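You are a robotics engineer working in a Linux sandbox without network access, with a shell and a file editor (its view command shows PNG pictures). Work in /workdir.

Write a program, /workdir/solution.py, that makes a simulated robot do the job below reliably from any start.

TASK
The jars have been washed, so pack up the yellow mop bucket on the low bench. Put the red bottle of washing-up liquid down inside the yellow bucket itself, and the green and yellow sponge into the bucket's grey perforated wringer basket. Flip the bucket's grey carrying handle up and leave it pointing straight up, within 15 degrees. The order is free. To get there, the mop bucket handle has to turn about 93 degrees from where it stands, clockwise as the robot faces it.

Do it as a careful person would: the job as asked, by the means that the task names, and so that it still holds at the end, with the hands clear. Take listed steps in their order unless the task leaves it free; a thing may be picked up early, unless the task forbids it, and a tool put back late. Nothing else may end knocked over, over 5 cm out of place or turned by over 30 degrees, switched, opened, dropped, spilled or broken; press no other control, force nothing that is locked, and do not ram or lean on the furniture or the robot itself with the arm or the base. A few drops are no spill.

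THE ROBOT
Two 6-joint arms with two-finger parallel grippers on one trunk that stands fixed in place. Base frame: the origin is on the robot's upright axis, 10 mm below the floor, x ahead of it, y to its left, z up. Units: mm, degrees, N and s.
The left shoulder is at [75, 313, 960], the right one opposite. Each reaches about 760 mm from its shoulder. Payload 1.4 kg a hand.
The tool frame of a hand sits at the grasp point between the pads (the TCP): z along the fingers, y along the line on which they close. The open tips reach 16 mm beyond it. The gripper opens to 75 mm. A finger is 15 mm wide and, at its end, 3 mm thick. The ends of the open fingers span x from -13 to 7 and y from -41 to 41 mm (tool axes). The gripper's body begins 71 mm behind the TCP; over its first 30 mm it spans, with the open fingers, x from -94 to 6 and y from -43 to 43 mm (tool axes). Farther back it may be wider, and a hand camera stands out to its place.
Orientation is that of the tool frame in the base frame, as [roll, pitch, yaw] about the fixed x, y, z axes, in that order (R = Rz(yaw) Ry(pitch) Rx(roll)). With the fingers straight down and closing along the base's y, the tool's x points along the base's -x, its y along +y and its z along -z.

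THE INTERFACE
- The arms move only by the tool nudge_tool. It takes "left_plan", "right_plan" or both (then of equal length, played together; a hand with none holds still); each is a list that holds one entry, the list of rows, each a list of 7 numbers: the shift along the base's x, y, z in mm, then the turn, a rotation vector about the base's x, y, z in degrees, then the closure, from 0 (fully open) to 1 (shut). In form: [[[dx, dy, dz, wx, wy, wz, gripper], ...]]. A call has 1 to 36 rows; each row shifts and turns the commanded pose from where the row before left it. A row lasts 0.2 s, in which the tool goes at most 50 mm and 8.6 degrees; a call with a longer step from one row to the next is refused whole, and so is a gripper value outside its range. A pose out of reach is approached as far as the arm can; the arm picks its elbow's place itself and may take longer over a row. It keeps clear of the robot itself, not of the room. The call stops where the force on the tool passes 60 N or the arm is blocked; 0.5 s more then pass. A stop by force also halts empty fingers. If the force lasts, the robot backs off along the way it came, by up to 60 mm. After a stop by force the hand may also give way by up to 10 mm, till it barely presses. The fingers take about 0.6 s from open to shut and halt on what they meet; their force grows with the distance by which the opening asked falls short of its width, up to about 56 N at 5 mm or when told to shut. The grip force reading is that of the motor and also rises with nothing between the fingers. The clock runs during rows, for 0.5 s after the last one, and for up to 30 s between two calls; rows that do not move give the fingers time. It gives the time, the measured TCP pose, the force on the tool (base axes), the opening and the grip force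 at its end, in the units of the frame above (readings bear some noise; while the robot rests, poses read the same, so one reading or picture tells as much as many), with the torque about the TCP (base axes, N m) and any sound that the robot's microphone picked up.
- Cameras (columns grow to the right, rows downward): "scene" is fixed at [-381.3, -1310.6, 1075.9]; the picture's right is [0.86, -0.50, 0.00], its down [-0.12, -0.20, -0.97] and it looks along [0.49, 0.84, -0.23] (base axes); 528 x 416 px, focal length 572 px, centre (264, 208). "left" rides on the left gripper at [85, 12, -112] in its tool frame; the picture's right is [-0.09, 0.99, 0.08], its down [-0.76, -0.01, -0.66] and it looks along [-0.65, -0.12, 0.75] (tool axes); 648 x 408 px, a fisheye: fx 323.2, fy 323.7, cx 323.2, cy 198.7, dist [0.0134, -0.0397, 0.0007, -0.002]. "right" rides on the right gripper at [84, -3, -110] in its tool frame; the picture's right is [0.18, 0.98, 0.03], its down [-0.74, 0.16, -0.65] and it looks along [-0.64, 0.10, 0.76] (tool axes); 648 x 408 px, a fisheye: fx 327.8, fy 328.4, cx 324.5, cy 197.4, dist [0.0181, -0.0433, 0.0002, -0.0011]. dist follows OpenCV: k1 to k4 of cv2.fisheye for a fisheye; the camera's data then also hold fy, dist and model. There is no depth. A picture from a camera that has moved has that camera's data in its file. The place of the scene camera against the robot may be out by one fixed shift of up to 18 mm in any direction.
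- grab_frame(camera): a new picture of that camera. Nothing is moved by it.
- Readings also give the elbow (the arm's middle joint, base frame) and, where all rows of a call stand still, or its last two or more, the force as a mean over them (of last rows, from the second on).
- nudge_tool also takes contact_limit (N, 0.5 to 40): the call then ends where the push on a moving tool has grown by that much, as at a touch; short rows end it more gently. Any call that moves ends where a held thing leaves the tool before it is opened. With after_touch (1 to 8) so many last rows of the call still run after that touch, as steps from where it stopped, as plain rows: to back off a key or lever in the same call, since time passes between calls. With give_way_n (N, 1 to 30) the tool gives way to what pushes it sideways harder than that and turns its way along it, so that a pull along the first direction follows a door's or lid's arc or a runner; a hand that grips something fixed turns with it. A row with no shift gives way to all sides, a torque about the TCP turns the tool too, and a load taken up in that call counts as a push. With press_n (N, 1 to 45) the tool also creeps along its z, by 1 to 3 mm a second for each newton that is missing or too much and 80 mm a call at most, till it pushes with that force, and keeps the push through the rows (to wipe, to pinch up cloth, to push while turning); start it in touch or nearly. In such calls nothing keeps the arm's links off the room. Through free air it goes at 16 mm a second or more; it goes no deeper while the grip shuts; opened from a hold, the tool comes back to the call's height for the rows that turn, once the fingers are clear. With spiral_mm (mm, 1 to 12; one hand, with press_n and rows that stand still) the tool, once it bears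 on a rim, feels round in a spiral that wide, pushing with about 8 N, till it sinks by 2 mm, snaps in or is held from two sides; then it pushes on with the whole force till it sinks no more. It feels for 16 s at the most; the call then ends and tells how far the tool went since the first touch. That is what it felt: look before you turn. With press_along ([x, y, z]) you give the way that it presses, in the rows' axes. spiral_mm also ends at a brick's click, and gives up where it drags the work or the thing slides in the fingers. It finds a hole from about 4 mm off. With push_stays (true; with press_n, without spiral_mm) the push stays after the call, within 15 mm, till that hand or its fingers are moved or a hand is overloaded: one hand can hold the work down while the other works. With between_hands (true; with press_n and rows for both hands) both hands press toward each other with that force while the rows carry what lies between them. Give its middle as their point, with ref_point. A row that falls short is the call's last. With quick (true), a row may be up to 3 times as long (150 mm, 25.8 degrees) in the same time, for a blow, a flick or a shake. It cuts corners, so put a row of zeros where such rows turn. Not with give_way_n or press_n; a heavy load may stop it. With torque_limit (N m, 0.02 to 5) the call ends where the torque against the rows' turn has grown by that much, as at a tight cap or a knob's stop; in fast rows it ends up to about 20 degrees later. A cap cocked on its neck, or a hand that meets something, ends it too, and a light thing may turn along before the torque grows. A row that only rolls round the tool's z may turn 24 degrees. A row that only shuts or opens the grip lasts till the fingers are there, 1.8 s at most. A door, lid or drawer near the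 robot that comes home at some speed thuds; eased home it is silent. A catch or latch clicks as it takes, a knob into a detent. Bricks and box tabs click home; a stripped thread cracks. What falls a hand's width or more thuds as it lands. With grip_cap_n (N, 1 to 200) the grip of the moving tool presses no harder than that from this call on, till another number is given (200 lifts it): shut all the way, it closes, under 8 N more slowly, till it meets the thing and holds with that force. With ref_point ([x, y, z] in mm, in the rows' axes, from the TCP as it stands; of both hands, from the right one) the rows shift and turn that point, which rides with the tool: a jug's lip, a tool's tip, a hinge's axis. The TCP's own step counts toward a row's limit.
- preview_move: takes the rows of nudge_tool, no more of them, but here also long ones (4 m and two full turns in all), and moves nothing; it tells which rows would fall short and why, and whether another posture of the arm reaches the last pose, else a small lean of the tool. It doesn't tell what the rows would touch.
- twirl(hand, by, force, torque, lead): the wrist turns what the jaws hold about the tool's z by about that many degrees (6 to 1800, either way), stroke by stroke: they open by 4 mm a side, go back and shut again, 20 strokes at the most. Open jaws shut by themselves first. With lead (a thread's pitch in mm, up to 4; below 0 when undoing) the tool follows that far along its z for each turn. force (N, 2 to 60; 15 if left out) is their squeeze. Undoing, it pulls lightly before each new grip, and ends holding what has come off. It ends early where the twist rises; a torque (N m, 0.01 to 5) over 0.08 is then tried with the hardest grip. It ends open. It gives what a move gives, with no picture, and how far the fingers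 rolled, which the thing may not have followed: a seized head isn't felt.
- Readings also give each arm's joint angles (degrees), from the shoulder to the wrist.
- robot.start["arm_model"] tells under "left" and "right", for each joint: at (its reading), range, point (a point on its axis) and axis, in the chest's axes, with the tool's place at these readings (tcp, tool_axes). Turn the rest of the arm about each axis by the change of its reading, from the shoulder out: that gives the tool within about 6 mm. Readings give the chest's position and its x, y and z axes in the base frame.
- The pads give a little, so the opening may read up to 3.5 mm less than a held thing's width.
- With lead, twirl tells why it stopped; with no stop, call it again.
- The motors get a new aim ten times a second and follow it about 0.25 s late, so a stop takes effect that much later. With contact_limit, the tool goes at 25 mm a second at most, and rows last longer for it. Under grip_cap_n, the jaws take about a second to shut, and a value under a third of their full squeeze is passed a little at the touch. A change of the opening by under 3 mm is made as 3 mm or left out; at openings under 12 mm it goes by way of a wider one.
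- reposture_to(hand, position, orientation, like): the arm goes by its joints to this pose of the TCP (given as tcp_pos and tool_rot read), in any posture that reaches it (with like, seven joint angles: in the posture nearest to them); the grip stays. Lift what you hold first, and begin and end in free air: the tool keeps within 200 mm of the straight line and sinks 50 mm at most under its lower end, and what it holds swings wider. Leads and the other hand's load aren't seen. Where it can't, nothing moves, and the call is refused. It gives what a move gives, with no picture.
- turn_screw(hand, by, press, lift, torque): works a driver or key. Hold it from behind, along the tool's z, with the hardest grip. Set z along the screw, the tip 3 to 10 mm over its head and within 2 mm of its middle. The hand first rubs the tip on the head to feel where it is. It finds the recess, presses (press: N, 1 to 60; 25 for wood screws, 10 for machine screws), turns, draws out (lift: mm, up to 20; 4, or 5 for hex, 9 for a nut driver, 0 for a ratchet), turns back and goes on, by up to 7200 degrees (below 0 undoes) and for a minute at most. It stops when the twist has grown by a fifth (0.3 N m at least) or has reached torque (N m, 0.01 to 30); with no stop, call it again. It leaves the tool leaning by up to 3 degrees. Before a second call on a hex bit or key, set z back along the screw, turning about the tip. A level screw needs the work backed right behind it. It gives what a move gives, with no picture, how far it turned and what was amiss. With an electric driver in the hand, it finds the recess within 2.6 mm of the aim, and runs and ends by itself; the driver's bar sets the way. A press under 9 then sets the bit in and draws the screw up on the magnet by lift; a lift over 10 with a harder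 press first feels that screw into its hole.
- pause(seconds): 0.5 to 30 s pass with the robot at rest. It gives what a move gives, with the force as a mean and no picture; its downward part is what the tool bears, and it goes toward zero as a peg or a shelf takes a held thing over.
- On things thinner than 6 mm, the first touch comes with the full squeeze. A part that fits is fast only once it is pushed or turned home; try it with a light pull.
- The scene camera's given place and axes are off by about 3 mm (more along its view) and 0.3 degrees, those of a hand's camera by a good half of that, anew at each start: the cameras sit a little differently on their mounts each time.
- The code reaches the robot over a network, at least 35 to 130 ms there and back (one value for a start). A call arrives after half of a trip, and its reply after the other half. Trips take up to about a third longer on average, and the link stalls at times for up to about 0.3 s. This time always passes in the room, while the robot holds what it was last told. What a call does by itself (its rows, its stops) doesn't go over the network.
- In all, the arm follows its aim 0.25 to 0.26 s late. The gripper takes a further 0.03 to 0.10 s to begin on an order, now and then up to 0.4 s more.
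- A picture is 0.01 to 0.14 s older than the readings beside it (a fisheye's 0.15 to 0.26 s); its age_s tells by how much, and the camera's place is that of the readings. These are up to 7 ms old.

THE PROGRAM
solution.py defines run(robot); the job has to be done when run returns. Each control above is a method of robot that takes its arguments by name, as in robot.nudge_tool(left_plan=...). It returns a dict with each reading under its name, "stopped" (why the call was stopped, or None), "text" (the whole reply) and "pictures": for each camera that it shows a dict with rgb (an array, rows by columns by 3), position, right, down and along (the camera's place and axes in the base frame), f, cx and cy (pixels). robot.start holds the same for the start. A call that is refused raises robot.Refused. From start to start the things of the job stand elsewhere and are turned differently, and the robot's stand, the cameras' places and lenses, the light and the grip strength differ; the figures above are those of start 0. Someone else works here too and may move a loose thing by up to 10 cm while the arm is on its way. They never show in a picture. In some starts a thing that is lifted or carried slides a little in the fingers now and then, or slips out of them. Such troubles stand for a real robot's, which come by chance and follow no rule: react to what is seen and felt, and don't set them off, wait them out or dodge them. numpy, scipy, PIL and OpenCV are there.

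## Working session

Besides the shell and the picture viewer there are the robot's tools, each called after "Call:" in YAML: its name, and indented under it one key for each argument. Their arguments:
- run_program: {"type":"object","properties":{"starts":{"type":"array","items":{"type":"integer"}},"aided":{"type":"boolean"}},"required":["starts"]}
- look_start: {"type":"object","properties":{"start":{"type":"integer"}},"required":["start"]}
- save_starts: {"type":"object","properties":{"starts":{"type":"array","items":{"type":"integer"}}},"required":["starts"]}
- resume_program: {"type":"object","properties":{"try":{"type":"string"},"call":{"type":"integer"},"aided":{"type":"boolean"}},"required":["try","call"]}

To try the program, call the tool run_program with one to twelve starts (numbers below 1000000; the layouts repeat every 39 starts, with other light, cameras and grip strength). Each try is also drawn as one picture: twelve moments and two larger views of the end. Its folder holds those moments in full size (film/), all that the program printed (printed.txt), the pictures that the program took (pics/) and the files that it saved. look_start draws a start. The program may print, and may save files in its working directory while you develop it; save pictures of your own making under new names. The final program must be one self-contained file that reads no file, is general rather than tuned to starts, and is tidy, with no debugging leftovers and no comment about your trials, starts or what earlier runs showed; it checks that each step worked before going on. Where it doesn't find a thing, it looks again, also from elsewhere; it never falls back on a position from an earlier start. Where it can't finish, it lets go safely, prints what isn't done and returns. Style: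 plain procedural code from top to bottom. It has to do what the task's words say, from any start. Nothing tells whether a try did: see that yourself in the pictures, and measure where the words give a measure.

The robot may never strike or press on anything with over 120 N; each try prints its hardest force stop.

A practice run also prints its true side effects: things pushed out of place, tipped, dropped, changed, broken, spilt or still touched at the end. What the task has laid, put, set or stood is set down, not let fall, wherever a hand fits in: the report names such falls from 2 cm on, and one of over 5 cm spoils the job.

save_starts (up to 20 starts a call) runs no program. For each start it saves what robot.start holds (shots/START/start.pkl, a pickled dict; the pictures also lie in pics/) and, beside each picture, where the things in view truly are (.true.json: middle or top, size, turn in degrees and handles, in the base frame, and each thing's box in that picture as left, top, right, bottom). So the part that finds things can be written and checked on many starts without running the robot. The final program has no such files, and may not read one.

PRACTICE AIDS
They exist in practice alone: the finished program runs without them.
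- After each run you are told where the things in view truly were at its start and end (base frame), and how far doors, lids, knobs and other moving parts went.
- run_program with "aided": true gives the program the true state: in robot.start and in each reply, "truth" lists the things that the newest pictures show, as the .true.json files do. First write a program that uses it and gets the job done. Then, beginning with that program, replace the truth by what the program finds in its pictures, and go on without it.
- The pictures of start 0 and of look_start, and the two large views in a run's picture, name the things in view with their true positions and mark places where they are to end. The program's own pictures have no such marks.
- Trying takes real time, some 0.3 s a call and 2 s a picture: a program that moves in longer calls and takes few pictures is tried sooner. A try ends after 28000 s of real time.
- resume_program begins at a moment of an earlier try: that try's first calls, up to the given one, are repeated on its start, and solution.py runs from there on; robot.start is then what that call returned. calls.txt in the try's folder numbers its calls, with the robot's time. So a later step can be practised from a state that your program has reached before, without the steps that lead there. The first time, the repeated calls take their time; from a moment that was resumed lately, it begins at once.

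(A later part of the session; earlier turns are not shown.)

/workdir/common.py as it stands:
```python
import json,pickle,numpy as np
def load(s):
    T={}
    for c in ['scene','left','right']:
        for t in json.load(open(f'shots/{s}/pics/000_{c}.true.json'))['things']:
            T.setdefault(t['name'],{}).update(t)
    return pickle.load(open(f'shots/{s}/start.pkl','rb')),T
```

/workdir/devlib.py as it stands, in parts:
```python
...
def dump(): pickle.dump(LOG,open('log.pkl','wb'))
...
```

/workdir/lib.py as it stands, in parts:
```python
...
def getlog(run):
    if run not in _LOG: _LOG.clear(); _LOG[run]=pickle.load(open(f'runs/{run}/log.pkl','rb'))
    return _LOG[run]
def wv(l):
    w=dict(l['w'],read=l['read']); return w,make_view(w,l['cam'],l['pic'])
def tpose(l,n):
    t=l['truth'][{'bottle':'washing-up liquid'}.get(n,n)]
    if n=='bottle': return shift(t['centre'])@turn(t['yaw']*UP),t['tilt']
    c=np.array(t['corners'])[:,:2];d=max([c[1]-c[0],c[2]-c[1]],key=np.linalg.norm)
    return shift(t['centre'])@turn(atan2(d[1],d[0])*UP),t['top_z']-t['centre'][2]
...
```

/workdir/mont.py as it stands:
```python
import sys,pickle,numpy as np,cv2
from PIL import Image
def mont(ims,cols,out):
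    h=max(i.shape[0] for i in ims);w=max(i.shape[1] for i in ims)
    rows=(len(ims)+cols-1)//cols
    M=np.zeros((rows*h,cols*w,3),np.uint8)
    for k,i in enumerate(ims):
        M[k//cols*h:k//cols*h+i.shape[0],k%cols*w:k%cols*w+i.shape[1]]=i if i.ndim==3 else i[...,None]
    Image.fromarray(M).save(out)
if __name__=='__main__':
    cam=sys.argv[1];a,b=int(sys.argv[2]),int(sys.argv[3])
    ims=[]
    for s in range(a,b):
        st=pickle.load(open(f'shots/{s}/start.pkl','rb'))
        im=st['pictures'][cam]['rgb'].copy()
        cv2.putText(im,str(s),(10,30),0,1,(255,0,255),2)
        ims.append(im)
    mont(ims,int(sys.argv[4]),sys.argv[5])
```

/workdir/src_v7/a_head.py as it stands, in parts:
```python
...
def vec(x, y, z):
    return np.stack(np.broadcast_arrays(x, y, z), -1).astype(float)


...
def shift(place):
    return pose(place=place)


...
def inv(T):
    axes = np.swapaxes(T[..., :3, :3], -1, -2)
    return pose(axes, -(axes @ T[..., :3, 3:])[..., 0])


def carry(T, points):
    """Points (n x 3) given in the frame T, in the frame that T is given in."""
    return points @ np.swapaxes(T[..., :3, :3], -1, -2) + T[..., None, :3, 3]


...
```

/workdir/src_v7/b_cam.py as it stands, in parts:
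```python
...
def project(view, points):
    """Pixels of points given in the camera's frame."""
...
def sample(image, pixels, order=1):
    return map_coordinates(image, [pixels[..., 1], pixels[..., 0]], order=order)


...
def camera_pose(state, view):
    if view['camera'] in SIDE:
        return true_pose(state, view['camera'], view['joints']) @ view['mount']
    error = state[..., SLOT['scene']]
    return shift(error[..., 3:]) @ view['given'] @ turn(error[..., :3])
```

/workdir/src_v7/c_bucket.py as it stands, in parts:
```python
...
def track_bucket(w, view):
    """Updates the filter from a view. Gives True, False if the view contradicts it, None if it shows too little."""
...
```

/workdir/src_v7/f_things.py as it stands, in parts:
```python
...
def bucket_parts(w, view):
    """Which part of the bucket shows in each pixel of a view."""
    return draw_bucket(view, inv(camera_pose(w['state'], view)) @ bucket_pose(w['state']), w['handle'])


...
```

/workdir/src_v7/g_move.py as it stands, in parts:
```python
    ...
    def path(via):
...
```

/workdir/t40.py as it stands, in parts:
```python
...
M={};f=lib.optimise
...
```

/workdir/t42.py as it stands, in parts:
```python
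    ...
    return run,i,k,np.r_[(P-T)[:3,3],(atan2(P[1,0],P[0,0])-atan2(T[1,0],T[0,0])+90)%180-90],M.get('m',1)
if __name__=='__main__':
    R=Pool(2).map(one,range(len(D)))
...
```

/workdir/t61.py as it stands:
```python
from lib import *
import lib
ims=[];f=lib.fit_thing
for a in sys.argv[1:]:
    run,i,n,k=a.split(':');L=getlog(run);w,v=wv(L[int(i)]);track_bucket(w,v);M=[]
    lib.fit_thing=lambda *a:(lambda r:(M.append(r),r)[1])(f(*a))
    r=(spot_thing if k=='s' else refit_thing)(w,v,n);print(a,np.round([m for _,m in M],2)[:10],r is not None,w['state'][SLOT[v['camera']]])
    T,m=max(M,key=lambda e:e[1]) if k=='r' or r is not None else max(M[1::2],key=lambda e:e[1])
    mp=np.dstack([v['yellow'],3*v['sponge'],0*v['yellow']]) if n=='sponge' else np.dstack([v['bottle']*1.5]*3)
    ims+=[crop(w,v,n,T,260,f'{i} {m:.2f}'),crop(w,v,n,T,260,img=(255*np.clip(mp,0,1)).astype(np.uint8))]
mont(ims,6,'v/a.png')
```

```bash
cd /workdir && export OMP_NUM_THREADS=1 OPENBLAS_NUM_THREADS=1; grep -h "refit sponge\|spot sponge\|plan sponge" runs/050_start3910/full.txt | cut -c1-110 | tail -n +16 | head -22; python t61.py 050_start3908:12:sponge:r 050_start3908:15:sponge:r 050_start3910:34:sponge:s 050_start3910:35:sponge:s 050_start3910:36:sponge:r 050_start3910:41:sponge:s $(grep -h "refit sponge None" runs/050_start3910/full.txt | head -3 | sed 's/\[\([0-9]*\) .*/050_start3910:\1:sponge:r/') | cut -c1-120
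```

```text
[36 c97 t298] refit sponge [-4.3  7.1  0.2] 0.82 was [12.3 -2.3 11. ] dyaw -0 tilt 90/16.0 B [ 8.3 -1.6 -6. ] 
[37 c100 t300] refit sponge [-2.8  3.   3.9] 0.8 was [ 8.   4.9 11.3] dyaw -0 tilt 90/16.0 B [ 8.3 -1.6 -6. ] 
[41 c111 t318] spot sponge right [ 8.3 -3.1 -4. ] dyaw 3 tilt 180/16.0 0.69 B [ 8.5 -1.6 -6. ] [551.0, 154.0] 
[41 c111 t318] plan sponge right [34.9  3.3] q [  7. 130.   5.  24.  85. 111.] held [-13.   1.   2.]
[41 c111 t318] plan sponge right [5.2 3.6] q [ 11. 116.  42.  17.  97. 106.] held [-7. -0.  5.]
[41 c111 t318] plan sponge right [5.4 3.8] q [ 10. 116.  42.  16.  96. 106.] held [24. -2.  2.]
[41 c111 t318] plan sponge right [9.9 8.3] q [ 12. 118.  36.  17. 106.  96.] held [-21.  -5.   9.]
[43 c119 t366] spot sponge right [ 9.5 -3.  -4. ] dyaw -1 tilt 180/16.0 0.58 B [ 8.6 -1.6 -6. ] [551.0, 154.0]
[44 c121 t368] spot sponge right [12.3 -5.9 11. ] dyaw 0 tilt 90/16.0 0.88 B [ 8.6 -1.6 -6. ] [551.0, 154.0] 9
[44 c121 t368] plan sponge right [0. 0.] q [ 16. 116.  31.  38. 112. 110.] held [-3. -1. 19.]
[45 c123 t380] refit sponge None 0.44 was [12.3 -5.9 11. ] dyaw 0 tilt 90/16.0 B [ 8.6 -1.6 -6. ] [551.0, 154.
[47 c126 t386] spot sponge right [15.9 -5.4 11. ] dyaw -0 tilt 90/16.0 0.87 B [ 8.  -1.6 -6. ] [551.0, 154.0] 
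[47 c126 t386] plan sponge right [0. 0.] q [ 15. 116.  31.  38. 111. 110.] held [-3. -1. 19.]
[48 c128 t398] refit sponge None 0.43 was [15.9 -5.4 11. ] dyaw -0 tilt 90/16.0 B [ 8.  -1.6 -6. ] [551.0, 154
[50 c131 t405] spot sponge right [16.3 -6.2 11. ] dyaw -0 tilt 90/16.0 0.89 B [ 8.4 -1.4 -6. ] [551.0, 154.0] 
[50 c131 t405] plan sponge right [0. 0.] q [ 15. 116.  31.  37. 110. 110.] held [-3. -1. 19.]
[51 c133 t418] refit sponge None 0.42 was [16.3 -6.2 11. ] dyaw -0 tilt 90/16.0 B [ 8.4 -1.4 -6. ] [551.0, 154
[53 c136 t425] spot sponge right [15.3 -5.1 11. ] dyaw 0 tilt 90/16.0 0.86 B [ 8.2 -1.4 -6. ] [551.0, 154.0] 9
[53 c136 t425] plan sponge right [0. 0.] q [ 16. 116.  32.  37. 112. 111.] held [-4. -2. 20.]
[54 c138 t438] refit sponge None 0.41 was [15.3 -5.1 11. ] dyaw 0 tilt 90/16.0 B [ 8.2 -1.4 -6. ] [551.0, 154.
[56 c141 t444] spot sponge right [16.2 -5.9 11. ] dyaw 1 tilt 90/16.0 0.86 B [ 8.2 -1.3 -6. ] [551.0, 154.0] 9
[56 c141 t444] plan sponge right [0. 0.] q [ 14. 116.  31.  37. 109. 108.] held [-2. -1. 19.]
050_start3908:12:sponge:r [0.54] False [-0.2  -0.44  0.93 -2.08 -2.19  0.47 -3.47 -0.07  1.11]
050_start3908:15:sponge:r [0.59] False [-0.21 -0.38  0.95 -2.37 -1.99  0.59 -3.66  0.09  0.86]
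050_start3910:34:sponge:s [-0.11  0.66  0.84  0.64  0.29  0.43  0.11  0.43 -0.19  0.92] True [-0.23 -0.13  0.64 -1.89  1
050_start3910:35:sponge:s [ 0.03  0.67  0.81  0.65 -0.36  0.68  0.57  0.63 -0.19  0.91] True [-0.25 -0.17  0.6  -1.93  1
050_start3910:36:sponge:r [0.82] True [-0.25 -0.17  0.6  -1.93  1.29  0.74 -1.1  -0.48  0.79]
050_start3910:41:sponge:s [0.09 0.71 0.85 0.69] True [-0.23 -0.22  0.62 -1.78  1.22  0.64 -1.03 -0.46  1.01]
050_start3910:45:sponge:r [0.44] False [-0.19 -0.2   0.64 -1.7   1.24  0.47 -1.06 -0.42  0.99]
050_start3910:48:sponge:r [0.43] False [-0.25 -0.26  0.6  -2.    1.12  0.81 -0.65 -0.42  1.03]
050_start3910:51:sponge:r [0.42] False [-0.2  -0.19  0.63 -1.76  1.27  0.58 -0.77 -0.4   0.94]
```

View /workdir/v/a.png

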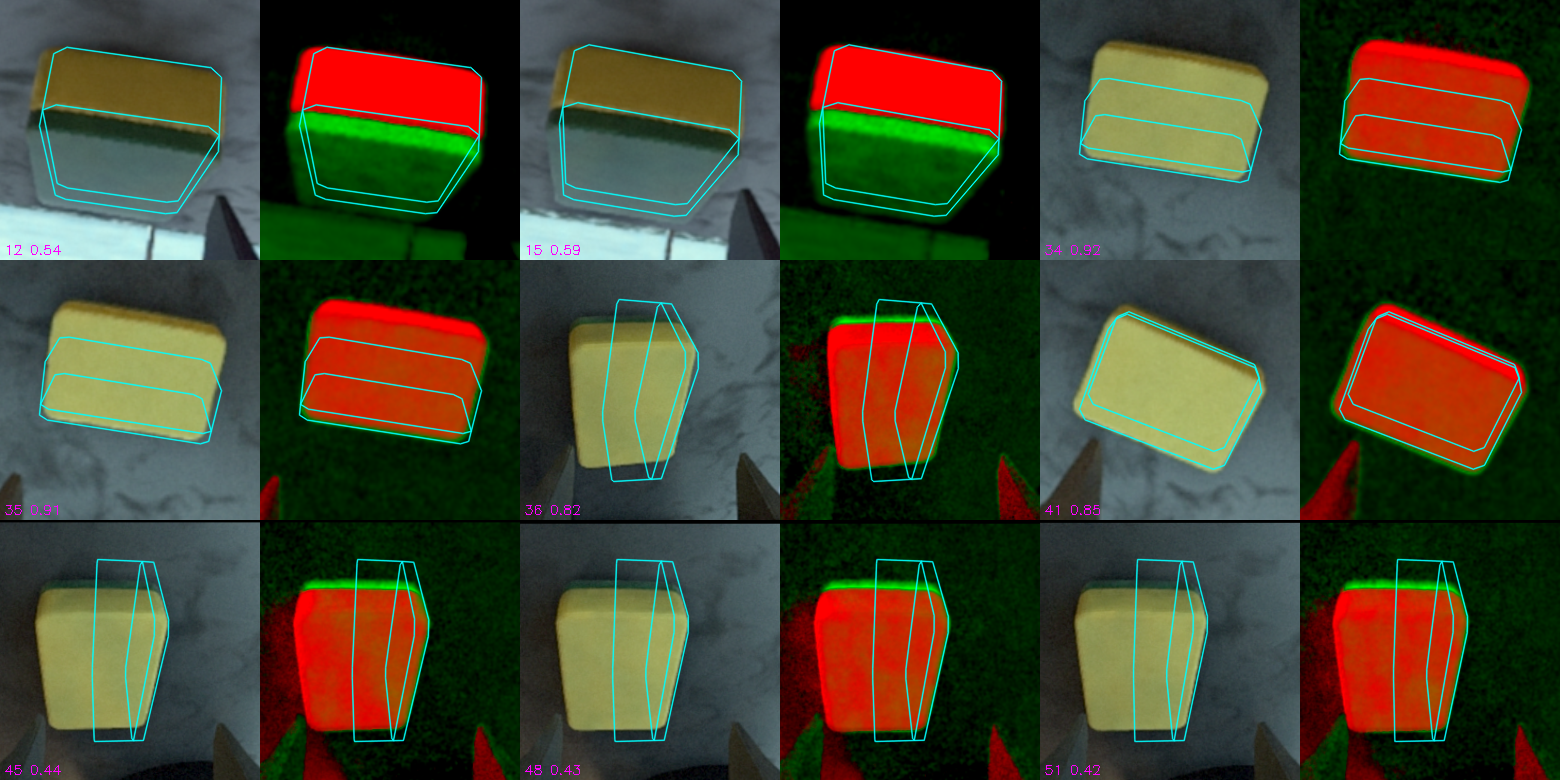

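```bash
cd /workdir && cat src/h_plan.py
```

```text
# ---------------------------------------------------------------- choosing poses
# Each planner lets `optimise` judge many candidates p at once, by the reach and the room that they leave.

def bearing(hand, point):
    return atan2(point[..., 1] - ARM_BASE[hand][1], point[..., 0] - ARM_BASE[hand][0])


def span(hand, point):
    return np.hypot(*(point - ARM_BASE[hand])[:2])


def nearest_hand(point):
    return min(SIDE, key=lambda hand: span(hand, point))


def attitude(heading, lean, slope, roll):
    """A tool that points down, and is then rolled, leant sideways and sloped toward a heading."""
    return (turn(vec(0, 0, heading)) @ turn(vec(0, -slope, 0)) @ turn(vec(lean, 0, 0)) @ turn(vec(0, 0, -roll))
            @ np.diag([-1.0, 1, -1, 1]))


def rising(T, slant, heights):
    """Poses on a way up from T."""
    return shift(np.reshape(heights, (-1, 1, 1)) * vec(slant[:, 0], slant[:, 1], 1)) @ T


def plan_view(w, hand, target, distance, roll=0):
    """Joint readings at which the hand's camera looks down on a point, as steeply as the arm allows."""
    def cost(q):
        T = true_pose(w['state'], hand, q)
        ray = target - (T @ w['mount'][hand])[:, :3, 3]
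        hidden = sum(lack(gaps(w, target - (1 - share) * ray)[3], 200 * share) for share in (0.1, 0.2, 0.3))
        astray = np.linalg.norm(unit(ray) - T[:, :3, :3] @ [-sin(22), 0, cos(22)], axis=1)
        too_far = np.linalg.norm(ray, axis=1) - distance
        misses = np.array([30 * astray, too_far / 20, (q[:, 4] - 90) / 8, (q[:, 5] - roll) / 10])
        cramped = lack(room(w, hand, T, OPEN)[1].min((0, 2)), 50)
        return (misses ** 2).sum(0) + 100 * unit(ray)[:, 2] + hidden + 3 * cramped

    azimuth = np.clip(bearing(hand, target) * SIDE[hand], -35, 90) * SIDE[hand]
    return optimise(cost, [azimuth - 25, -10, 26, -60, 50, -100], [azimuth + 25, 110, 150, 82, 130, 100], 60, 48)[0]


def plan_wipe(w, hand, stroke):
    """The cost and the poses of a wipe in which one open fingertip comes down on the sponge, as near to its
    middle as it reaches, and takes it along by a stroke."""
    top = sponge_top(w)[0][:3, 3]
    toward = unit((ARM_BASE[hand] - top) * [1, 1, 0])
    course = top + np.array([(-28, 0, 70), (-28, 0, 14), (0, 0, -7), (0, 1, -7), (0, 1, 70)]) @ [toward, stroke, UP]

    def judge(p):
        way = (shift(course[:, None] + p[:, 3:4] * toward) @ attitude(bearing(hand, top), *p.T[:3])
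               @ shift(vec(-6, np.copysign(39, p[:, 4]), -15)))
        spare, arm = room(w, hand, way, OPEN)
        fault = lack(spare.min(0), 0.8) + lack(arm.min((0, 1, 3)), 20) / 4
        return 10 * fault + p[:, 3] + ((p[:, :3] / [40, 40, 100]) ** 2).sum(1), way

    p, cost = optimise(lambda p: judge(p)[0], [-50, -30, -115, 0, -1], [50, 70, 115, 55, 1])
    return cost, judge(p[None])[1][:, 0]


def plan_push(w, hand, spot, stroke):
    """The cost of a push on the bucket with the shut fingertips, and the ways up from its beginning and its end."""
    heights = np.array([0, 20, 45, 70, 95, 125])[:, None, None]
    after = dict(w, state=w['state'] + np.r_[stroke, np.zeros(25)])

    def judge(p):
        run_up = ((heights > 0) * p[:, 3:4] + heights * p[:, 4:]) * unit(stroke)
        way = shift(spot + heights * UP - run_up) @ attitude(bearing(hand, spot), *p.T[:3]) @ shift([0, 0, -12])
        spare, arm = room(w, hand, way, 0)
        end_spare, end = room(after, hand, shift(stroke) @ way, 0)
        arm = np.minimum(arm, end)
        arm[3, 0] = np.minimum(arm[3, 0], room(w, hand, shift(stroke / 2) @ way[0], 0)[1][3])
        least = np.minimum(arm[:2, 0, :, 16:].min((0, 2)), arm[:2, 1:].min((0, 1, 3)))
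        fault = (lack(least, 10) + lack(np.r_[spare, end_spare].min(0), 1) + lack(arm[3].min((0, 2)), 25) / 3
                 + lack(arm[2, ..., 30:].min((0, 2)), 15) / 6)
        comfort = lack(least, 25) + 0.4 * lack(end[:2, 0, :, 30:].min((0, 2)), 50)
        return 6 * fault + comfort + ((p / [30, 30, 60, 30, 0.3]) ** 2).sum(1), way

    p, cost = optimise(lambda p: judge(p)[0], [-50, -30, -115, 0, -0.1], [50, 70, 115, 40, 0.5], 60, 54)
    way = judge(p[None])[1][:, 0]
    return cost, way, shift(stroke - 15 * unit(stroke)) @ way


def plan_drag(w, hand, stroke):
    """The cost and the pose of a pinch on the bucket's rim, as near as may be to the point that leads the stroke."""
    bucket = bucket_pose(w['state'])
    x, y, _ = stroke @ bucket[:3, :3]

    def judge(p):
        angle = atan2(y / RIM[1], x / RIM[0]) + p[:, 0]
        heading = atan2(sin(angle) / RIM[1], cos(angle) / RIM[0]) + np.copysign(90, p[:, 1])
        T = bucket @ shift(ring(np.add(RIM, [-4, -4, 9]), angle)) @ attitude(heading, p[:, 2], p[:, 3], 0)
        spare, arm = room(w, hand, shift([[0 * UP], [70 * UP], [stroke]]) @ T, OPEN)
        least = np.minimum(arm[:, :2].min((0, 1, 3)), arm[3].min((0, 2)) - 12)
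        return 5 * lack(least, 12) + 5 * lack(spare.min(0), 4) + ((p / [10, 9, 4, 20]) ** 2).sum(1), T

    p, cost = optimise(lambda p: judge(p)[0], [-85, -1, -12, -45], [85, 1, 12, 45], 40, 60)
    return cost, judge(p[None])[1][0]


def bottle_places(w, hand, held, p):
    """Ways out from the bottle standing in the bucket, their cost, and by how much they lack room."""
    middle = carry(bucket_pose(w['state']), vec(p[:, 0], p[:, 1], 119 + p[:, 3]))
    ahead = inv(held)[..., :3, 2] - inv(held)[..., :3, 0]
    heading = bearing(hand, middle) + p[:, 2] - atan2(ahead[..., 1], ahead[..., 0])
    way = rising(shift(middle) @ turn(vec(0, 0, heading)) @ inv(held), p[:, 4:], [0, 20, 45, 80, 130, 210, 295])
    spare, arm = room(w, hand, way, RELEASE['bottle'], skip='bottle')
    points, radii = thing_balls('bottle')
    bottle = gaps(w, carry(way @ held, points))[:2] - radii
    least = np.minimum(arm[:2].min((0, 1, 3)), bottle.min((0, 1, 3)) - 3)
    fault = lack(least, 9) + lack(spare.min(0), 4) + lack(arm[3].min((0, 2)), 20)
    return way, lack(least, 25) + 5 * fault + 1.5 * p[:, 3] + 5 * (p[:, 4:] ** 2).sum(1), fault + 0.25 * p[:, 3]


def sponge_places(w, hand, held, p):
    """Ways out from the sponge with its low end on the basket's floor, their cost, and by how much they lack room.
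    The fingers have to be about level with each other, or the sponge rides out again on the lower one."""
    floor = carry(bucket_pose(w['state']), vec([BASKET_X], 0, BASKET_FLOOR[2] + 3))
    T = attitude(bearing(hand, floor), p[:, 3], p[:, 4], p[:, 5])
    points, radii = thing_balls('sponge')
    turned = carry(T @ held, points)
    offset = p[:, :3] - np.c_[turned.mean(1)[:, :2], (turned[..., 2] - radii).min(1)]
    x, y, z = np.moveaxis(turned + offset[:, None], -1, 0)
    way = rising(shift(floor + offset) @ T, p[:, 6:], [0, 15, 42, 63, 85, 115, 165])
    spare, arm = room(w, hand, way, RELEASE['sponge'])
    inside = (BASKET_FLOOR[0] + 0.33 * z - np.hypot(x, y) - radii).min(1)
    entry = (gaps(w, carry(way[2:] @ held, points))[:2] - radii).min((0, 1, 3))
    least = np.minimum(arm[:2].min((0, 1, 3)), np.minimum(inside + 6, entry + 3))
    tilt = np.degrees(np.arcsin(abs(T[:, 2, 1])))
    fault = lack(least, 9) + lack(spare.min(0), 2) + lack(arm[3].min((0, 2)), 20) + 0.3 * lack(20, tilt)
    drift = (vec(p[:, 6], p[:, 7], 1) * T[:, :3, 1]).sum(1)
    cost = 0.3 * lack(least, 16) + 0.6 * p[:, 2] + 0.5 * z.mean(1) + 2 * (p[:, 6:] ** 2).sum(1) + (tilt / 12) ** 2
    return way, cost + 10 * fault + (drift / 0.12) ** 2, fault + 0.4 * lack(8, p[:, 2]) + 0.3 * lack(45, z.mean(1))


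def bottle_grasps(w, hand, p):
    """Pinches of the standing bottle's cap, and their cost."""
    cap = carry(w['bottle'], vec([0], 0, CAP))
    T = shift(cap) @ attitude(bearing(hand, cap) + p[:, 0], 0, p[:, 1], 0) @ shift([4, 0, 1])
    return T, (p[:, 0] / 60) ** 2


def sponge_top(w):
    """A level frame on top of the sponge with x along it, and half its length that way."""
    sponge, half = w['sponge'], np.array([45, 30, 15])
    along = int(abs(sponge[2, 0]) > 0.7)
    heading = atan2(sponge[1, along], sponge[0, along])
    return shift(sponge[:3, 3] + abs(sponge[2, :3]) @ half * UP) @ turn(heading * UP), half[along]


def sponge_grasps(w, hand, p):
    """Pinches across the sponge, from either end, and their cost: deep, square and central ones hold best."""
    (end, along, depth, lean, skew, slope), (top, half) = p.T, sponge_top(w)
    T = (top @ turn(vec(0, 0, 180 * (end > 0))) @ shift(vec(along * (half - 17), 0, -depth)) @ turn(vec(lean, 0, 0))
         @ attitude(skew, 0, slope, 0))
    return T, 1.5 * lack(depth, 13) + (lean / 4) ** 2 + (skew / 3) ** 2 + 3 * along ** 2 + (slope / 30) ** 2


GRASPS = {'bottle': (bottle_grasps, [-110, -25], [110, 50]),
          'sponge': (sponge_grasps, [-1, -1, 11, -12, -10, -45], [1, 1, 17, 12, 10, 55])}
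PLACES = {'bottle': (bottle_places, [-140, -75, -130, 0, -0.3, -0.3], [-75, 75, 130, 25, 0.3, 0.3]),
          'sponge': (sponge_places, [-45, -45, 0, -50, -20, -118, -0.6, -0.6], [45, 45, 45, 50, 75, 118, 0.6, 0.6])}


def plan_grasp(w, hand, name):
    """The grasp that best suits both picking a thing up and putting it in, and by how much each lacks room."""
    (grasps, low, high), (places, place_low, place_high) = GRASPS[name], PLACES[name]

    def judge(p):
        T, cost = grasps(w, hand, p[:, :len(low)])
        spare, arm = room(w, hand, np.array([T, T @ BACK, shift(70 * UP) @ T]), OPEN, skip=name)
        fault = (lack(spare.min(0), 2) + lack(arm[2].min((0, 2)), 3) + lack(arm[2, ..., 30:].min((0, 2)), 12)
                 + lack(arm[:2].min((0, 1, 3)), 10) + lack(arm[3].min((0, 2)), 20))
        comfort = 0.1 * lack(arm[[0, 1, 3]].min((0, 1, 3)), 50) + 0.1 * lack(spare.min(0), 15)
        _, place_cost, place_fault = places(w, hand, inv(T) @ w[name], p[:, len(low):])
        return cost + 12 * fault + comfort + place_cost, T, fault, place_fault

    found = []
    for quarter in np.ndindex(2, 2):
        bounds = np.array([low + place_low, high + place_high])
        bounds[quarter, [0, 1]] = bounds[:, :2].mean(0)
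        found.append(optimise(lambda p: judge(p)[0], *bounds, 7 * bounds.shape[1], 60))
    return [part[0] for part in judge(min(found, key=lambda entry: entry[1])[0][None])[1:]]


def plan_place(w, hand, name):
    """The way out, in the bucket's frame, from where the held thing is best put down, and its lack of room."""
    places, low, high = PLACES[name]
    p, _ = optimise(lambda p: places(w, hand, w['held'], p)[1], low, high, 80, 150)
    way, _, fault = places(w, hand, w['held'], p[None])
    return inv(bucket_pose(w['state'])) @ way[:, 0], fault[0]


def plan_hoist(w, hand):
    """The cost and the poses of a way on which the lying bottle is hoisted by its cap, swivelling between the
    fingers till it hangs over the spot where its middle lay."""
    axis, progress = w['bottle'][:3, 2], np.linspace(0, 1, 7)[:, None]
    caps = (shift(w['bottle'][:3, 3] - 2 * UP) @ turn(atan2(axis[1], axis[0]) * UP)
            @ shift(vec((CAP - 2) * cos(90 * progress), 0, 220 * sin(90 * progress)))
            @ turn(vec(0, 90 - 70 * progress, 0)))

    def judge(p):
        way = caps @ attitude(p[:, 0] + progress * p[:, 1], 0, (1 - progress) * p[:, 2] + progress * p[:, 3], 0)
        spare, arm = room(w, hand, np.r_[way, way[:1] @ BACK], OPEN, skip='bottle')
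        fault = lack(spare.min(0), 2) + lack(arm[2].min((0, 2)), 2) + lack(arm[[0, 1, 3]].min((0, 1, 3)), 12)
        return 10 * fault + ((p[:, 1:] / [30, 60, 15]) ** 2).sum(1), way

    p, cost = optimise(lambda p: judge(p)[0], [-60, -60, -95, -20], [240, 60, 95, 40])
    return cost, judge(p[None])[1][:, 0], caps[-1, 0] @ turn((90 + p[1]) * UP) @ shift(-CAP * UP)


def handle_stroke(w, hand, p, angles):
    """Poses in which the edge of the shut fingers bears on the handle at these angles; also how steeply that edge
    meets it, and the way outward from the bow. p holds the spot on the bow, the tool's attitude and its change."""
    frames, face = bucket_pose(w['state']) @ handle_frame(angles), np.sign(w['handle'])
    spot = carry(frames, ring(np.add(HANDLE, [HANDLE_BAR[0], HANDLE_BAR[0], -face * HANDLE_BAR[1]]), p[:, 0] - 90))
    out = unit(vec(sin(p[:, 0]) / HANDLE[0], -cos(p[:, 0]) / HANDLE[1], 0)) @ np.swapaxes(frames[:, :3, :3], 1, 2)
    lift = face * frames[:, None, :3, 2]
    progress = np.clip(1 - abs(angles) / 75, 0, 1)[:, None, None]
    T = attitude(bearing(hand, spot), *np.moveaxis(p[:, 1:4] + progress * p[:, 4:], -1, 0))
    middles = carry(T, np.array([[7.0, 7, 0], [7, -7, 0], [-17, 5, 0], [-17, -5, 0]]))
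    edges = middles - carry(T, np.array([[6.0, 3, 15], [6, -3, 15], [-8, 3, 16], [-8, -3, 16]]))
    normal = np.cross(np.cross(out, lift), edges.mean(2))
    first = (middles * normal[:, :, None]).sum(-1).argmax(-1)[..., None, None]
    middle, edge = (np.take_along_axis(points, first, 2)[:, :, 0] for points in (middles, edges))
    return shift(spot - middle) @ T, atan2((edge * lift).sum(-1), (edge * out).sum(-1)), out


def plan_handle(w, hand):
    """The cost and the p of the best stroke that wedges under the handle and swings it upright."""
    angles = w['handle'] * np.array([1, 1, 0.8, 0.55, 0.3, 0])

    def cost(p):
        T, ramp, out = handle_stroke(w, hand, p, angles)
        T[0] = shift(30 * out[0]) @ T[0]
        spare, arm = room(w, hand, T, 0, angles[:, None])
        return (abs(ramp[0] - 10 - 0.62 * abs(angles[0])) + lack(30, abs(ramp[-1] - 10)) + 5 * lack(spare.min(0), 5)
                + 2 * lack(np.minimum(arm[0], arm[1] + 3)[..., 16:].min((0, 2)), 12)
                + 2 * lack(arm[2:].min((0, 1, 3)), 30) + ((p / [20, 300, 300, 80, 20, 20, 20]) ** 2).sum(1))

    return optimise(cost, [-62, -70, -30, -115, -50, -50, -50], [62, 70, 80, 115, 50, 50, 50])[::-1]
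```

```bash
cd /workdir && for f in runs/*/full.txt; do n=$(grep -c "\(spot\|refit\) sponge.*tilt \(90\|180\|[0-9]*/\(2[5-9]\|[34]\)\)" $f); [ $n -gt 0 ] && echo -n "$(dirname $f | cut -c6-):$n "; done; echo; python - <<'E'
import pickle,collections
D=pickle.load(open('/workdir/cache_sponge.pkl','rb'))
print(len(D),collections.Counter(d[0][:3] for d in D))
E
ls runs | cut -c1-3 | uniq -c | awk '{printf "%s:%s ",$2,$1}'; du -sh runs; free -g | head -2
```

```text
018_start0:1 018_start11:4 018_start22:3 019_start0:3 019_start10:11 019_start11:8 020_start12:3 036_start114:3 039_start127:19 039_start49:9 039_start88:28 041_start127:7 041_start166:30 041_start88:30 042_start166:8 042_start49:8 042_start88:8 044_start2040:10 050_start3910:18 
133 Counter({'023': 59, '022': 57, '021': 17})
003:1 004:2 005:1 006:3 007:1 008:1 009:3 010:12 011:3 012:4 013:1 014:2 015:3 017:3 018:6 019:6 020:12 021:4 022:12 023:12 024:7 025:6 026:5 027:3 028:1 029:1 030:1 031:1 032:1 033:1 034:1 035:1 036:12 037:4 038:4 039:6 040:1 041:6 042:4 043:12 044:1 045:1 046:1 047:1 048:12 049:12 050:2 14G	runs
               total        used        free      shared  buff/cache   available
Mem:               3           0           3           0           0           3
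```

```bash
cd /workdir && export OMP_NUM_THREADS=1 OPENBLAS_NUM_THREADS=1; mkdir -p sv; cat > t71.py <<'E'
from lib import *
import re
for p in sorted(sum((glob.glob('runs/'+a) for a in sys.argv[1:]),[])):
    run=os.path.basename(p)
    if not os.path.exists(p+'/log.pkl'): continue
    txt=open(p+'/full.txt').read();L=getlog(run)
    for i,k,n in re.findall(r'\[(\d+) c\d+ t\d+\] (spot|refit) (sponge|bottle)',txt):
        l=L[int(i)]
        if l['w'] is None or len(l['w']['state'])!=28: continue
        pickle.dump(l,open(f'sv/{n}_{run[:3]}_{run[9:]}_{i}_{k}.pkl','wb'))
E
python t71.py '02[1-3]_*' '036_*' '039_*' '04[1-8]_*' '050_*'; ls sv | cut -d_ -f1,5 | sort | uniq -c
python - <<'E'
import pickle
l=pickle.load(open('/workdir/sv/sponge_050_3910_44_spot.pkl','rb'));print(l['truth']['sponge'])
l=pickle.load(open('/workdir/sv/sponge_050_3910_29_spot.pkl','rb'));print(l['truth']['sponge'])
l=pickle.load(open('/workdir/sv/sponge_050_3910_31_spot.pkl','rb'));print(l['truth']['sponge'])
E
```

```text
    186 bottle_refit.pkl
    435 bottle_spot.pkl
    186 sponge_refit.pkl
    632 sponge_spot.pkl
{'name': 'sponge', 'centre': [476.0, -212.0, 400.0], 'corners': [[509.0, -170.0, 413.0], [449.0, -165.0, 399.0], [442.0, -254.0, 413.0], [502.0, -259.0, 413.0]], 'top_z': 416.0}
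{'name': 'sponge', 'centre': [612.0, -180.0, 400.0], 'corners': [[646.0, -221.0, 387.0], [637.0, -132.0, 401.0], [577.0, -139.0, 387.0], [587.0, -228.0, 387.0]], 'top_z': 416.0}
{'name': 'sponge', 'centre': [570.0, -187.0, 416.0], 'corners': [[591.0, -230.0, 398.0], [578.0, -139.0, 396.0], [548.0, -143.0, 436.0], [562.0, -235.0, 435.0]], 'top_z': 449.0}
```

```bash
cd /workdir && export OMP_NUM_THREADS=1 OPENBLAS_NUM_THREADS=1; cat > t72.py <<'E'
# label true rest of the sponge; show close views of tipped/flipped
from lib import *
def rest(l):
    t=l['truth']['sponge'];h=t['top_z']-t['centre'][2]
    if t['centre'][2]-l['w']['state'][2]>70 or t['centre'][2]-l['w']['state'][2]<-10: return 'off'
    if h>42: return 'end'
    if h>25: return 'side'
    return 'flip' if np.mean(np.array(t['corners'])[:,2])>t['centre'][2] else 'flat'
if __name__=='__main__':
    import collections
    C=collections.Counter();ims=[];seen=set()
    for f in sorted(glob.glob('sv/sponge*')):
        l=pickle.load(open(f,'rb'));r=rest(l);C[r,f.split('_')[-1]]+=1
        key=(f.split('_')[1],f.split('_')[2],r,f.split('_')[-1],tuple(np.round(np.array(l['truth']['sponge']['centre'])/20)))
        if r in('side','flip','end') and key not in seen:
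            w,v=wv(l);T=tpose(l,'sponge')[0]
            if np.linalg.norm(camera_pose(w['state'],v)[:3,3]-T[:3,3])>420: continue
            seen.add(key)
            P=project(v,carry(inv(camera_pose(w['state'],v))@T,vec(*np.meshgrid([-45,45],[-30,30],[-30,30])).reshape(-1,3)));s=150/np.ptp(P,axis=0).max();o=85-s*(P.max(0)+P.min(0))/2
            im=cv2.warpAffine(v['rgb'],np.c_[s*np.eye(2),o],(170,170));cv2.putText(im,f[10:-4]+r,(1,165),0,.38,(255,0,255),1)
            mp=cv2.warpAffine((255*np.clip(np.dstack([v['yellow'],3*v['sponge'],0*v['yellow']]),0,1)).astype(np.uint8),np.c_[s*np.eye(2),o],(170,170))
            ims+=[im,mp]
    print(C,len(ims));mont(ims[:60],10,'v/a.png')
E
python t72.py
```

```text
Traceback (most recent call last):
  File "/workdir/t72.py", line 13, in <module>
    l=pickle.load(open(f,'rb'));r=rest(l);C[r,f.split('_')[-1]]+=1
                                  ~~~~^^^
  File "/workdir/t72.py", line 4, in rest
    t=l['truth']['sponge'];h=t['top_z']-t['centre'][2]
      ~~~~~~~~~~^^^^^^^^^^
KeyError: 'sponge'
```

View /workdir/v/a.png

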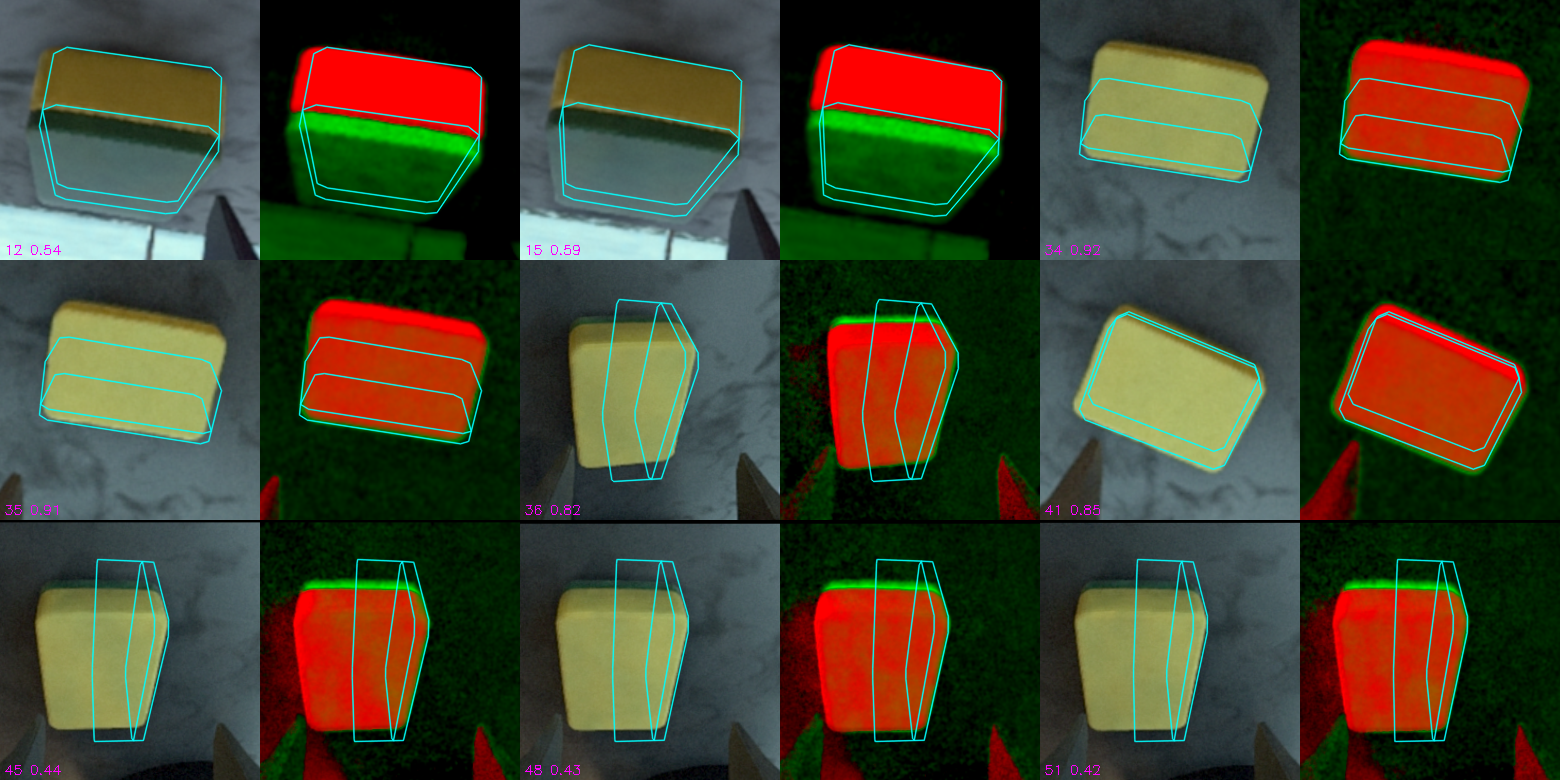

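```bash
cd /workdir && export OMP_NUM_THREADS=1 OPENBLAS_NUM_THREADS=1; sed -i "s/^def rest(l):/def rest(l):\n    if 'sponge' not in l['truth']: return 'off'/" t72.py && python t72.py
```

```text
Traceback (most recent call last):
  File "/workdir/t72.py", line 15, in <module>
    key=(f.split('_')[1],f.split('_')[2],r,f.split('_')[-1],tuple(np.round(np.array(l['truth']['sponge']['centre'])/20)))
                                                                                    ~~~~~~~~~~^^^^^^^^^^
KeyError: 'sponge'
```

```bash
cd /workdir && export OMP_NUM_THREADS=1 OPENBLAS_NUM_THREADS=1; sed -i "s/^        key=(f.split/        if r=='off': continue\n        key=(f.split/" t72.py && python t72.py
```

```text
Counter({('side', 'spot.pkl'): 304, ('flat', 'spot.pkl'): 233, ('flat', 'refit.pkl'): 127, ('flip', 'spot.pkl'): 88, ('flip', 'refit.pkl'): 50, ('off', 'spot.pkl'): 7, ('off', 'refit.pkl'): 7, ('side', 'refit.pkl'): 2}) 138
```

View /workdir/v/a.png

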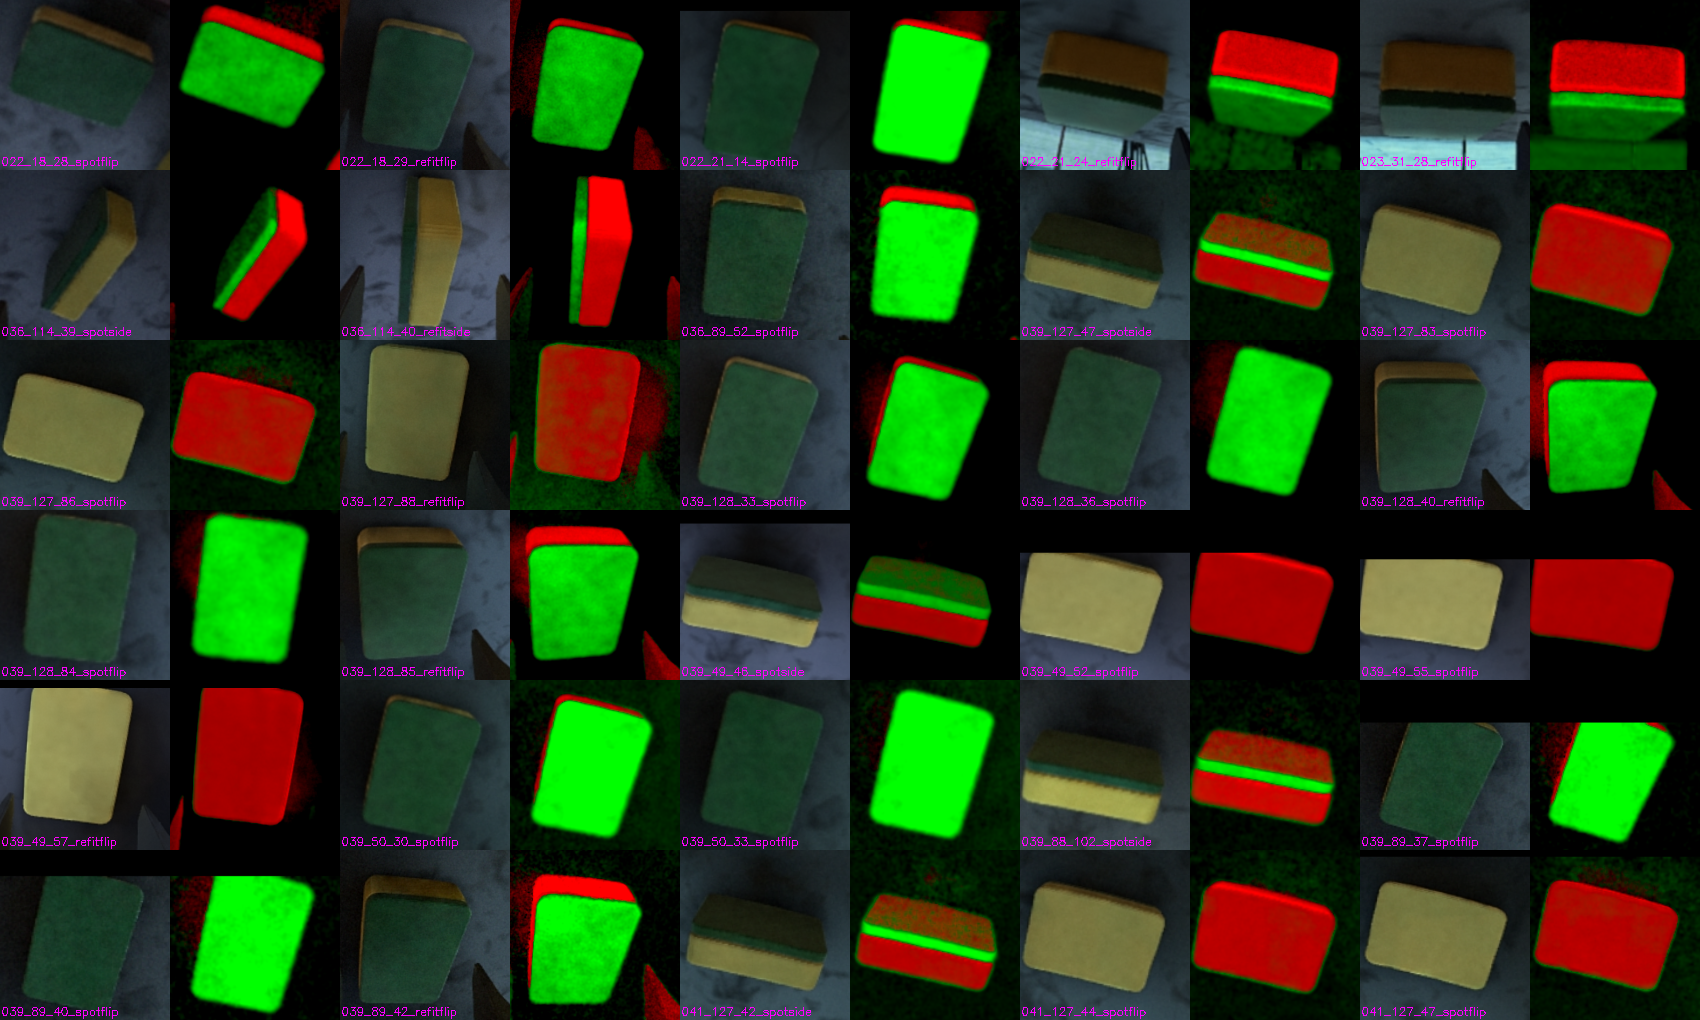

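```bash
cd /workdir && export OMP_NUM_THREADS=1 OPENBLAS_NUM_THREADS=1; cat > t73.py <<'E'
# index of distinct sponge views
from lib import *
from t72 import rest
import collections,re
out=[];C=collections.Counter();last={}
for f in sorted(glob.glob('sv/sponge*'),key=lambda f:[int(x) for x in re.findall(r'\d+',f)]):
    l=pickle.load(open(f,'rb'));r=rest(l)
    if r=='off': continue
    w,v=wv(l);T=tpose(l,'sponge')[0];eye=camera_pose(w['state'],v);d=np.linalg.norm(eye[:3,3]-T[:3,3])
    P=project(v,carry(inv(eye)@T,vec(*np.meshgrid([-20,0,20],[-12,0,12],[15])).reshape(-1,3)))
    if sample(v['free']*(bucket_parts(w,v)==0),P,0).mean()<.9: continue
    g,y=np.median(sample(v['sponge'],P)),np.median(sample(v['yellow'],P))
    if g<.05 and y<.3: continue
    if r in('flat','flip'): r='flip' if y>.3 else 'flat'
    k='refit' if 'refit' in f else 'scene' if l['cam']=='scene' else 'near' if d<420 else 'far'
    key=(f.split('_')[1],f.split('_')[2],r,k,tuple(np.round(T[:3,3]/20)))
    C[key]+=1
    if C[key]<=(2 if k=='refit' or r!='flat' else 1): out.append((f,r,k))
print(collections.Counter(o[1:] for o in out));pickle.dump(out,open('idx_sponge.pkl','wb'))
E
python t73.py
cat > t74.py <<'E'
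# sponge benchmark: t74.py kinds [seed]
from lib import *
from multiprocessing import Pool
import lib
D=[d for d in pickle.load(open('idx_sponge.pkl','rb')) if d[2] in sys.argv[1].split(',')]
seed=int(sys.argv[2]) if len(sys.argv)>2 else 0
def cls(T): return 'flat' if T[2,2]>.7 else 'flip' if T[2,2]<-.7 else 'side' if abs(T[2,1])>.7 else 'end'
def tint(l,j):
    if seed:
        g=np.random.default_rng(seed*1000+j);im=l['pic']['rgb']*np.exp(g.normal(0,.04,3)+g.normal(0,.2))
        l['pic']=dict(l['pic'],rgb=np.clip(im+g.normal(0,g.uniform(0,3),im.shape),0,255).astype(np.uint8))
def one(j):
    f,r,k=D[j];l=pickle.load(open(f,'rb'));tint(l,j);w,v=wv(l);track_bucket(w,v);M={};ff=lib.fit_thing
    def g(*a):
        x=ff(*a);M[cls(x[0])]=max(M.get(cls(x[0]),-9),x[1]);return x
    if k=='refit' and cls(w['sponge'])!=r: r='wrong'
    lib.fit_thing=g;x=(refit_thing if k=='refit' else spot_thing)(w,v,'sponge');lib.fit_thing=ff
    T=tpose(l,'sponge')[0];P=x if k!='refit' or x is None else shift(x)@w['sponge']
    return f[10:-4].rsplit('_',1)[0],r,k,'none' if P is None else cls(P),None if P is None else (P-T)[:3,3],M.get(r,max(M.values(),default=-9) if k=='refit' else -9),max([m for c,m in M.items() if c!=r],default=0)
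if __name__=='__main__':
    R=Pool(2).map(one,range(len(D)),1)
    for key in sorted({r[1:3] for r in R}):
        S=[r for r in R if r[1:3]==key];G=[r for r in S if r[3]==r[1]]
        if G: print(key,len(G),'/',len(S),'sd',np.std([r[4] for r in G],0).round(1),'match',np.percentile([r[5] for r in G],[0,10,50]),'margin',np.percentile([r[5]-r[6] for r in G],[0,10]))
        B=[f"{r[0]} {r[3]} {r[5]:.2f}/{r[6]:.2f}" for r in S if r[3]!=r[1]]
        if B: print('    ',key,len(B),B[:6])
E
time python t74.py near,refit
```

```text
Counter({('flat', 'refit'): 129, ('flat', 'near'): 109, ('flip', 'near'): 29, ('flat', 'far'): 20, ('side', 'near'): 20, ('flip', 'refit'): 14, ('side', 'far'): 9, ('flat', 'scene'): 2, ('side', 'refit'): 2})
('flat', 'near') 109 / 109 sd [4.9 3.5 2.4] match [0.9  0.93 0.96] margin [0.17 0.24]
('flat', 'refit') 126 / 129 sd [6.5 5.3 3.3] match [0.78 0.95 0.98] margin [0.78 0.95]
     ('flat', 'refit') 3 ['043_2043_13 none 0.62/0.00', '050_3908_12 none 0.54/0.00', '050_3908_15 none 0.59/0.00']
('flip', 'near') 26 / 29 sd [3.5 1.7 1.3] match [0.83 0.85 0.91] margin [0.07 0.18]
     ('flip', 'near') 3 ['050_3910_34 side 0.84/0.92', '050_3910_35 side 0.84/0.91', '050_3910_44 side 0.86/0.93']
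('flip', 'refit') 12 / 12 sd [3.1 2.7 3.2] match [0.95 0.95 0.97] margin [0.95 0.95]
('side', 'near') 20 / 20 sd [3.8 2.5 1.3] match [0.88 0.89 0.96] margin [0.15 0.16]
('side', 'refit') 2 / 2 sd [0.6 0.2 0.5] match [0.99 0.99 0.99] margin [0.99 0.99]
     ('wrong', 'refit') 2 ['050_3910_36 side 0.82/0.82', '050_3910_37 side 0.80/0.80']
real	1m19.279s
user	2m26.004s
sys	0m1.337s
```

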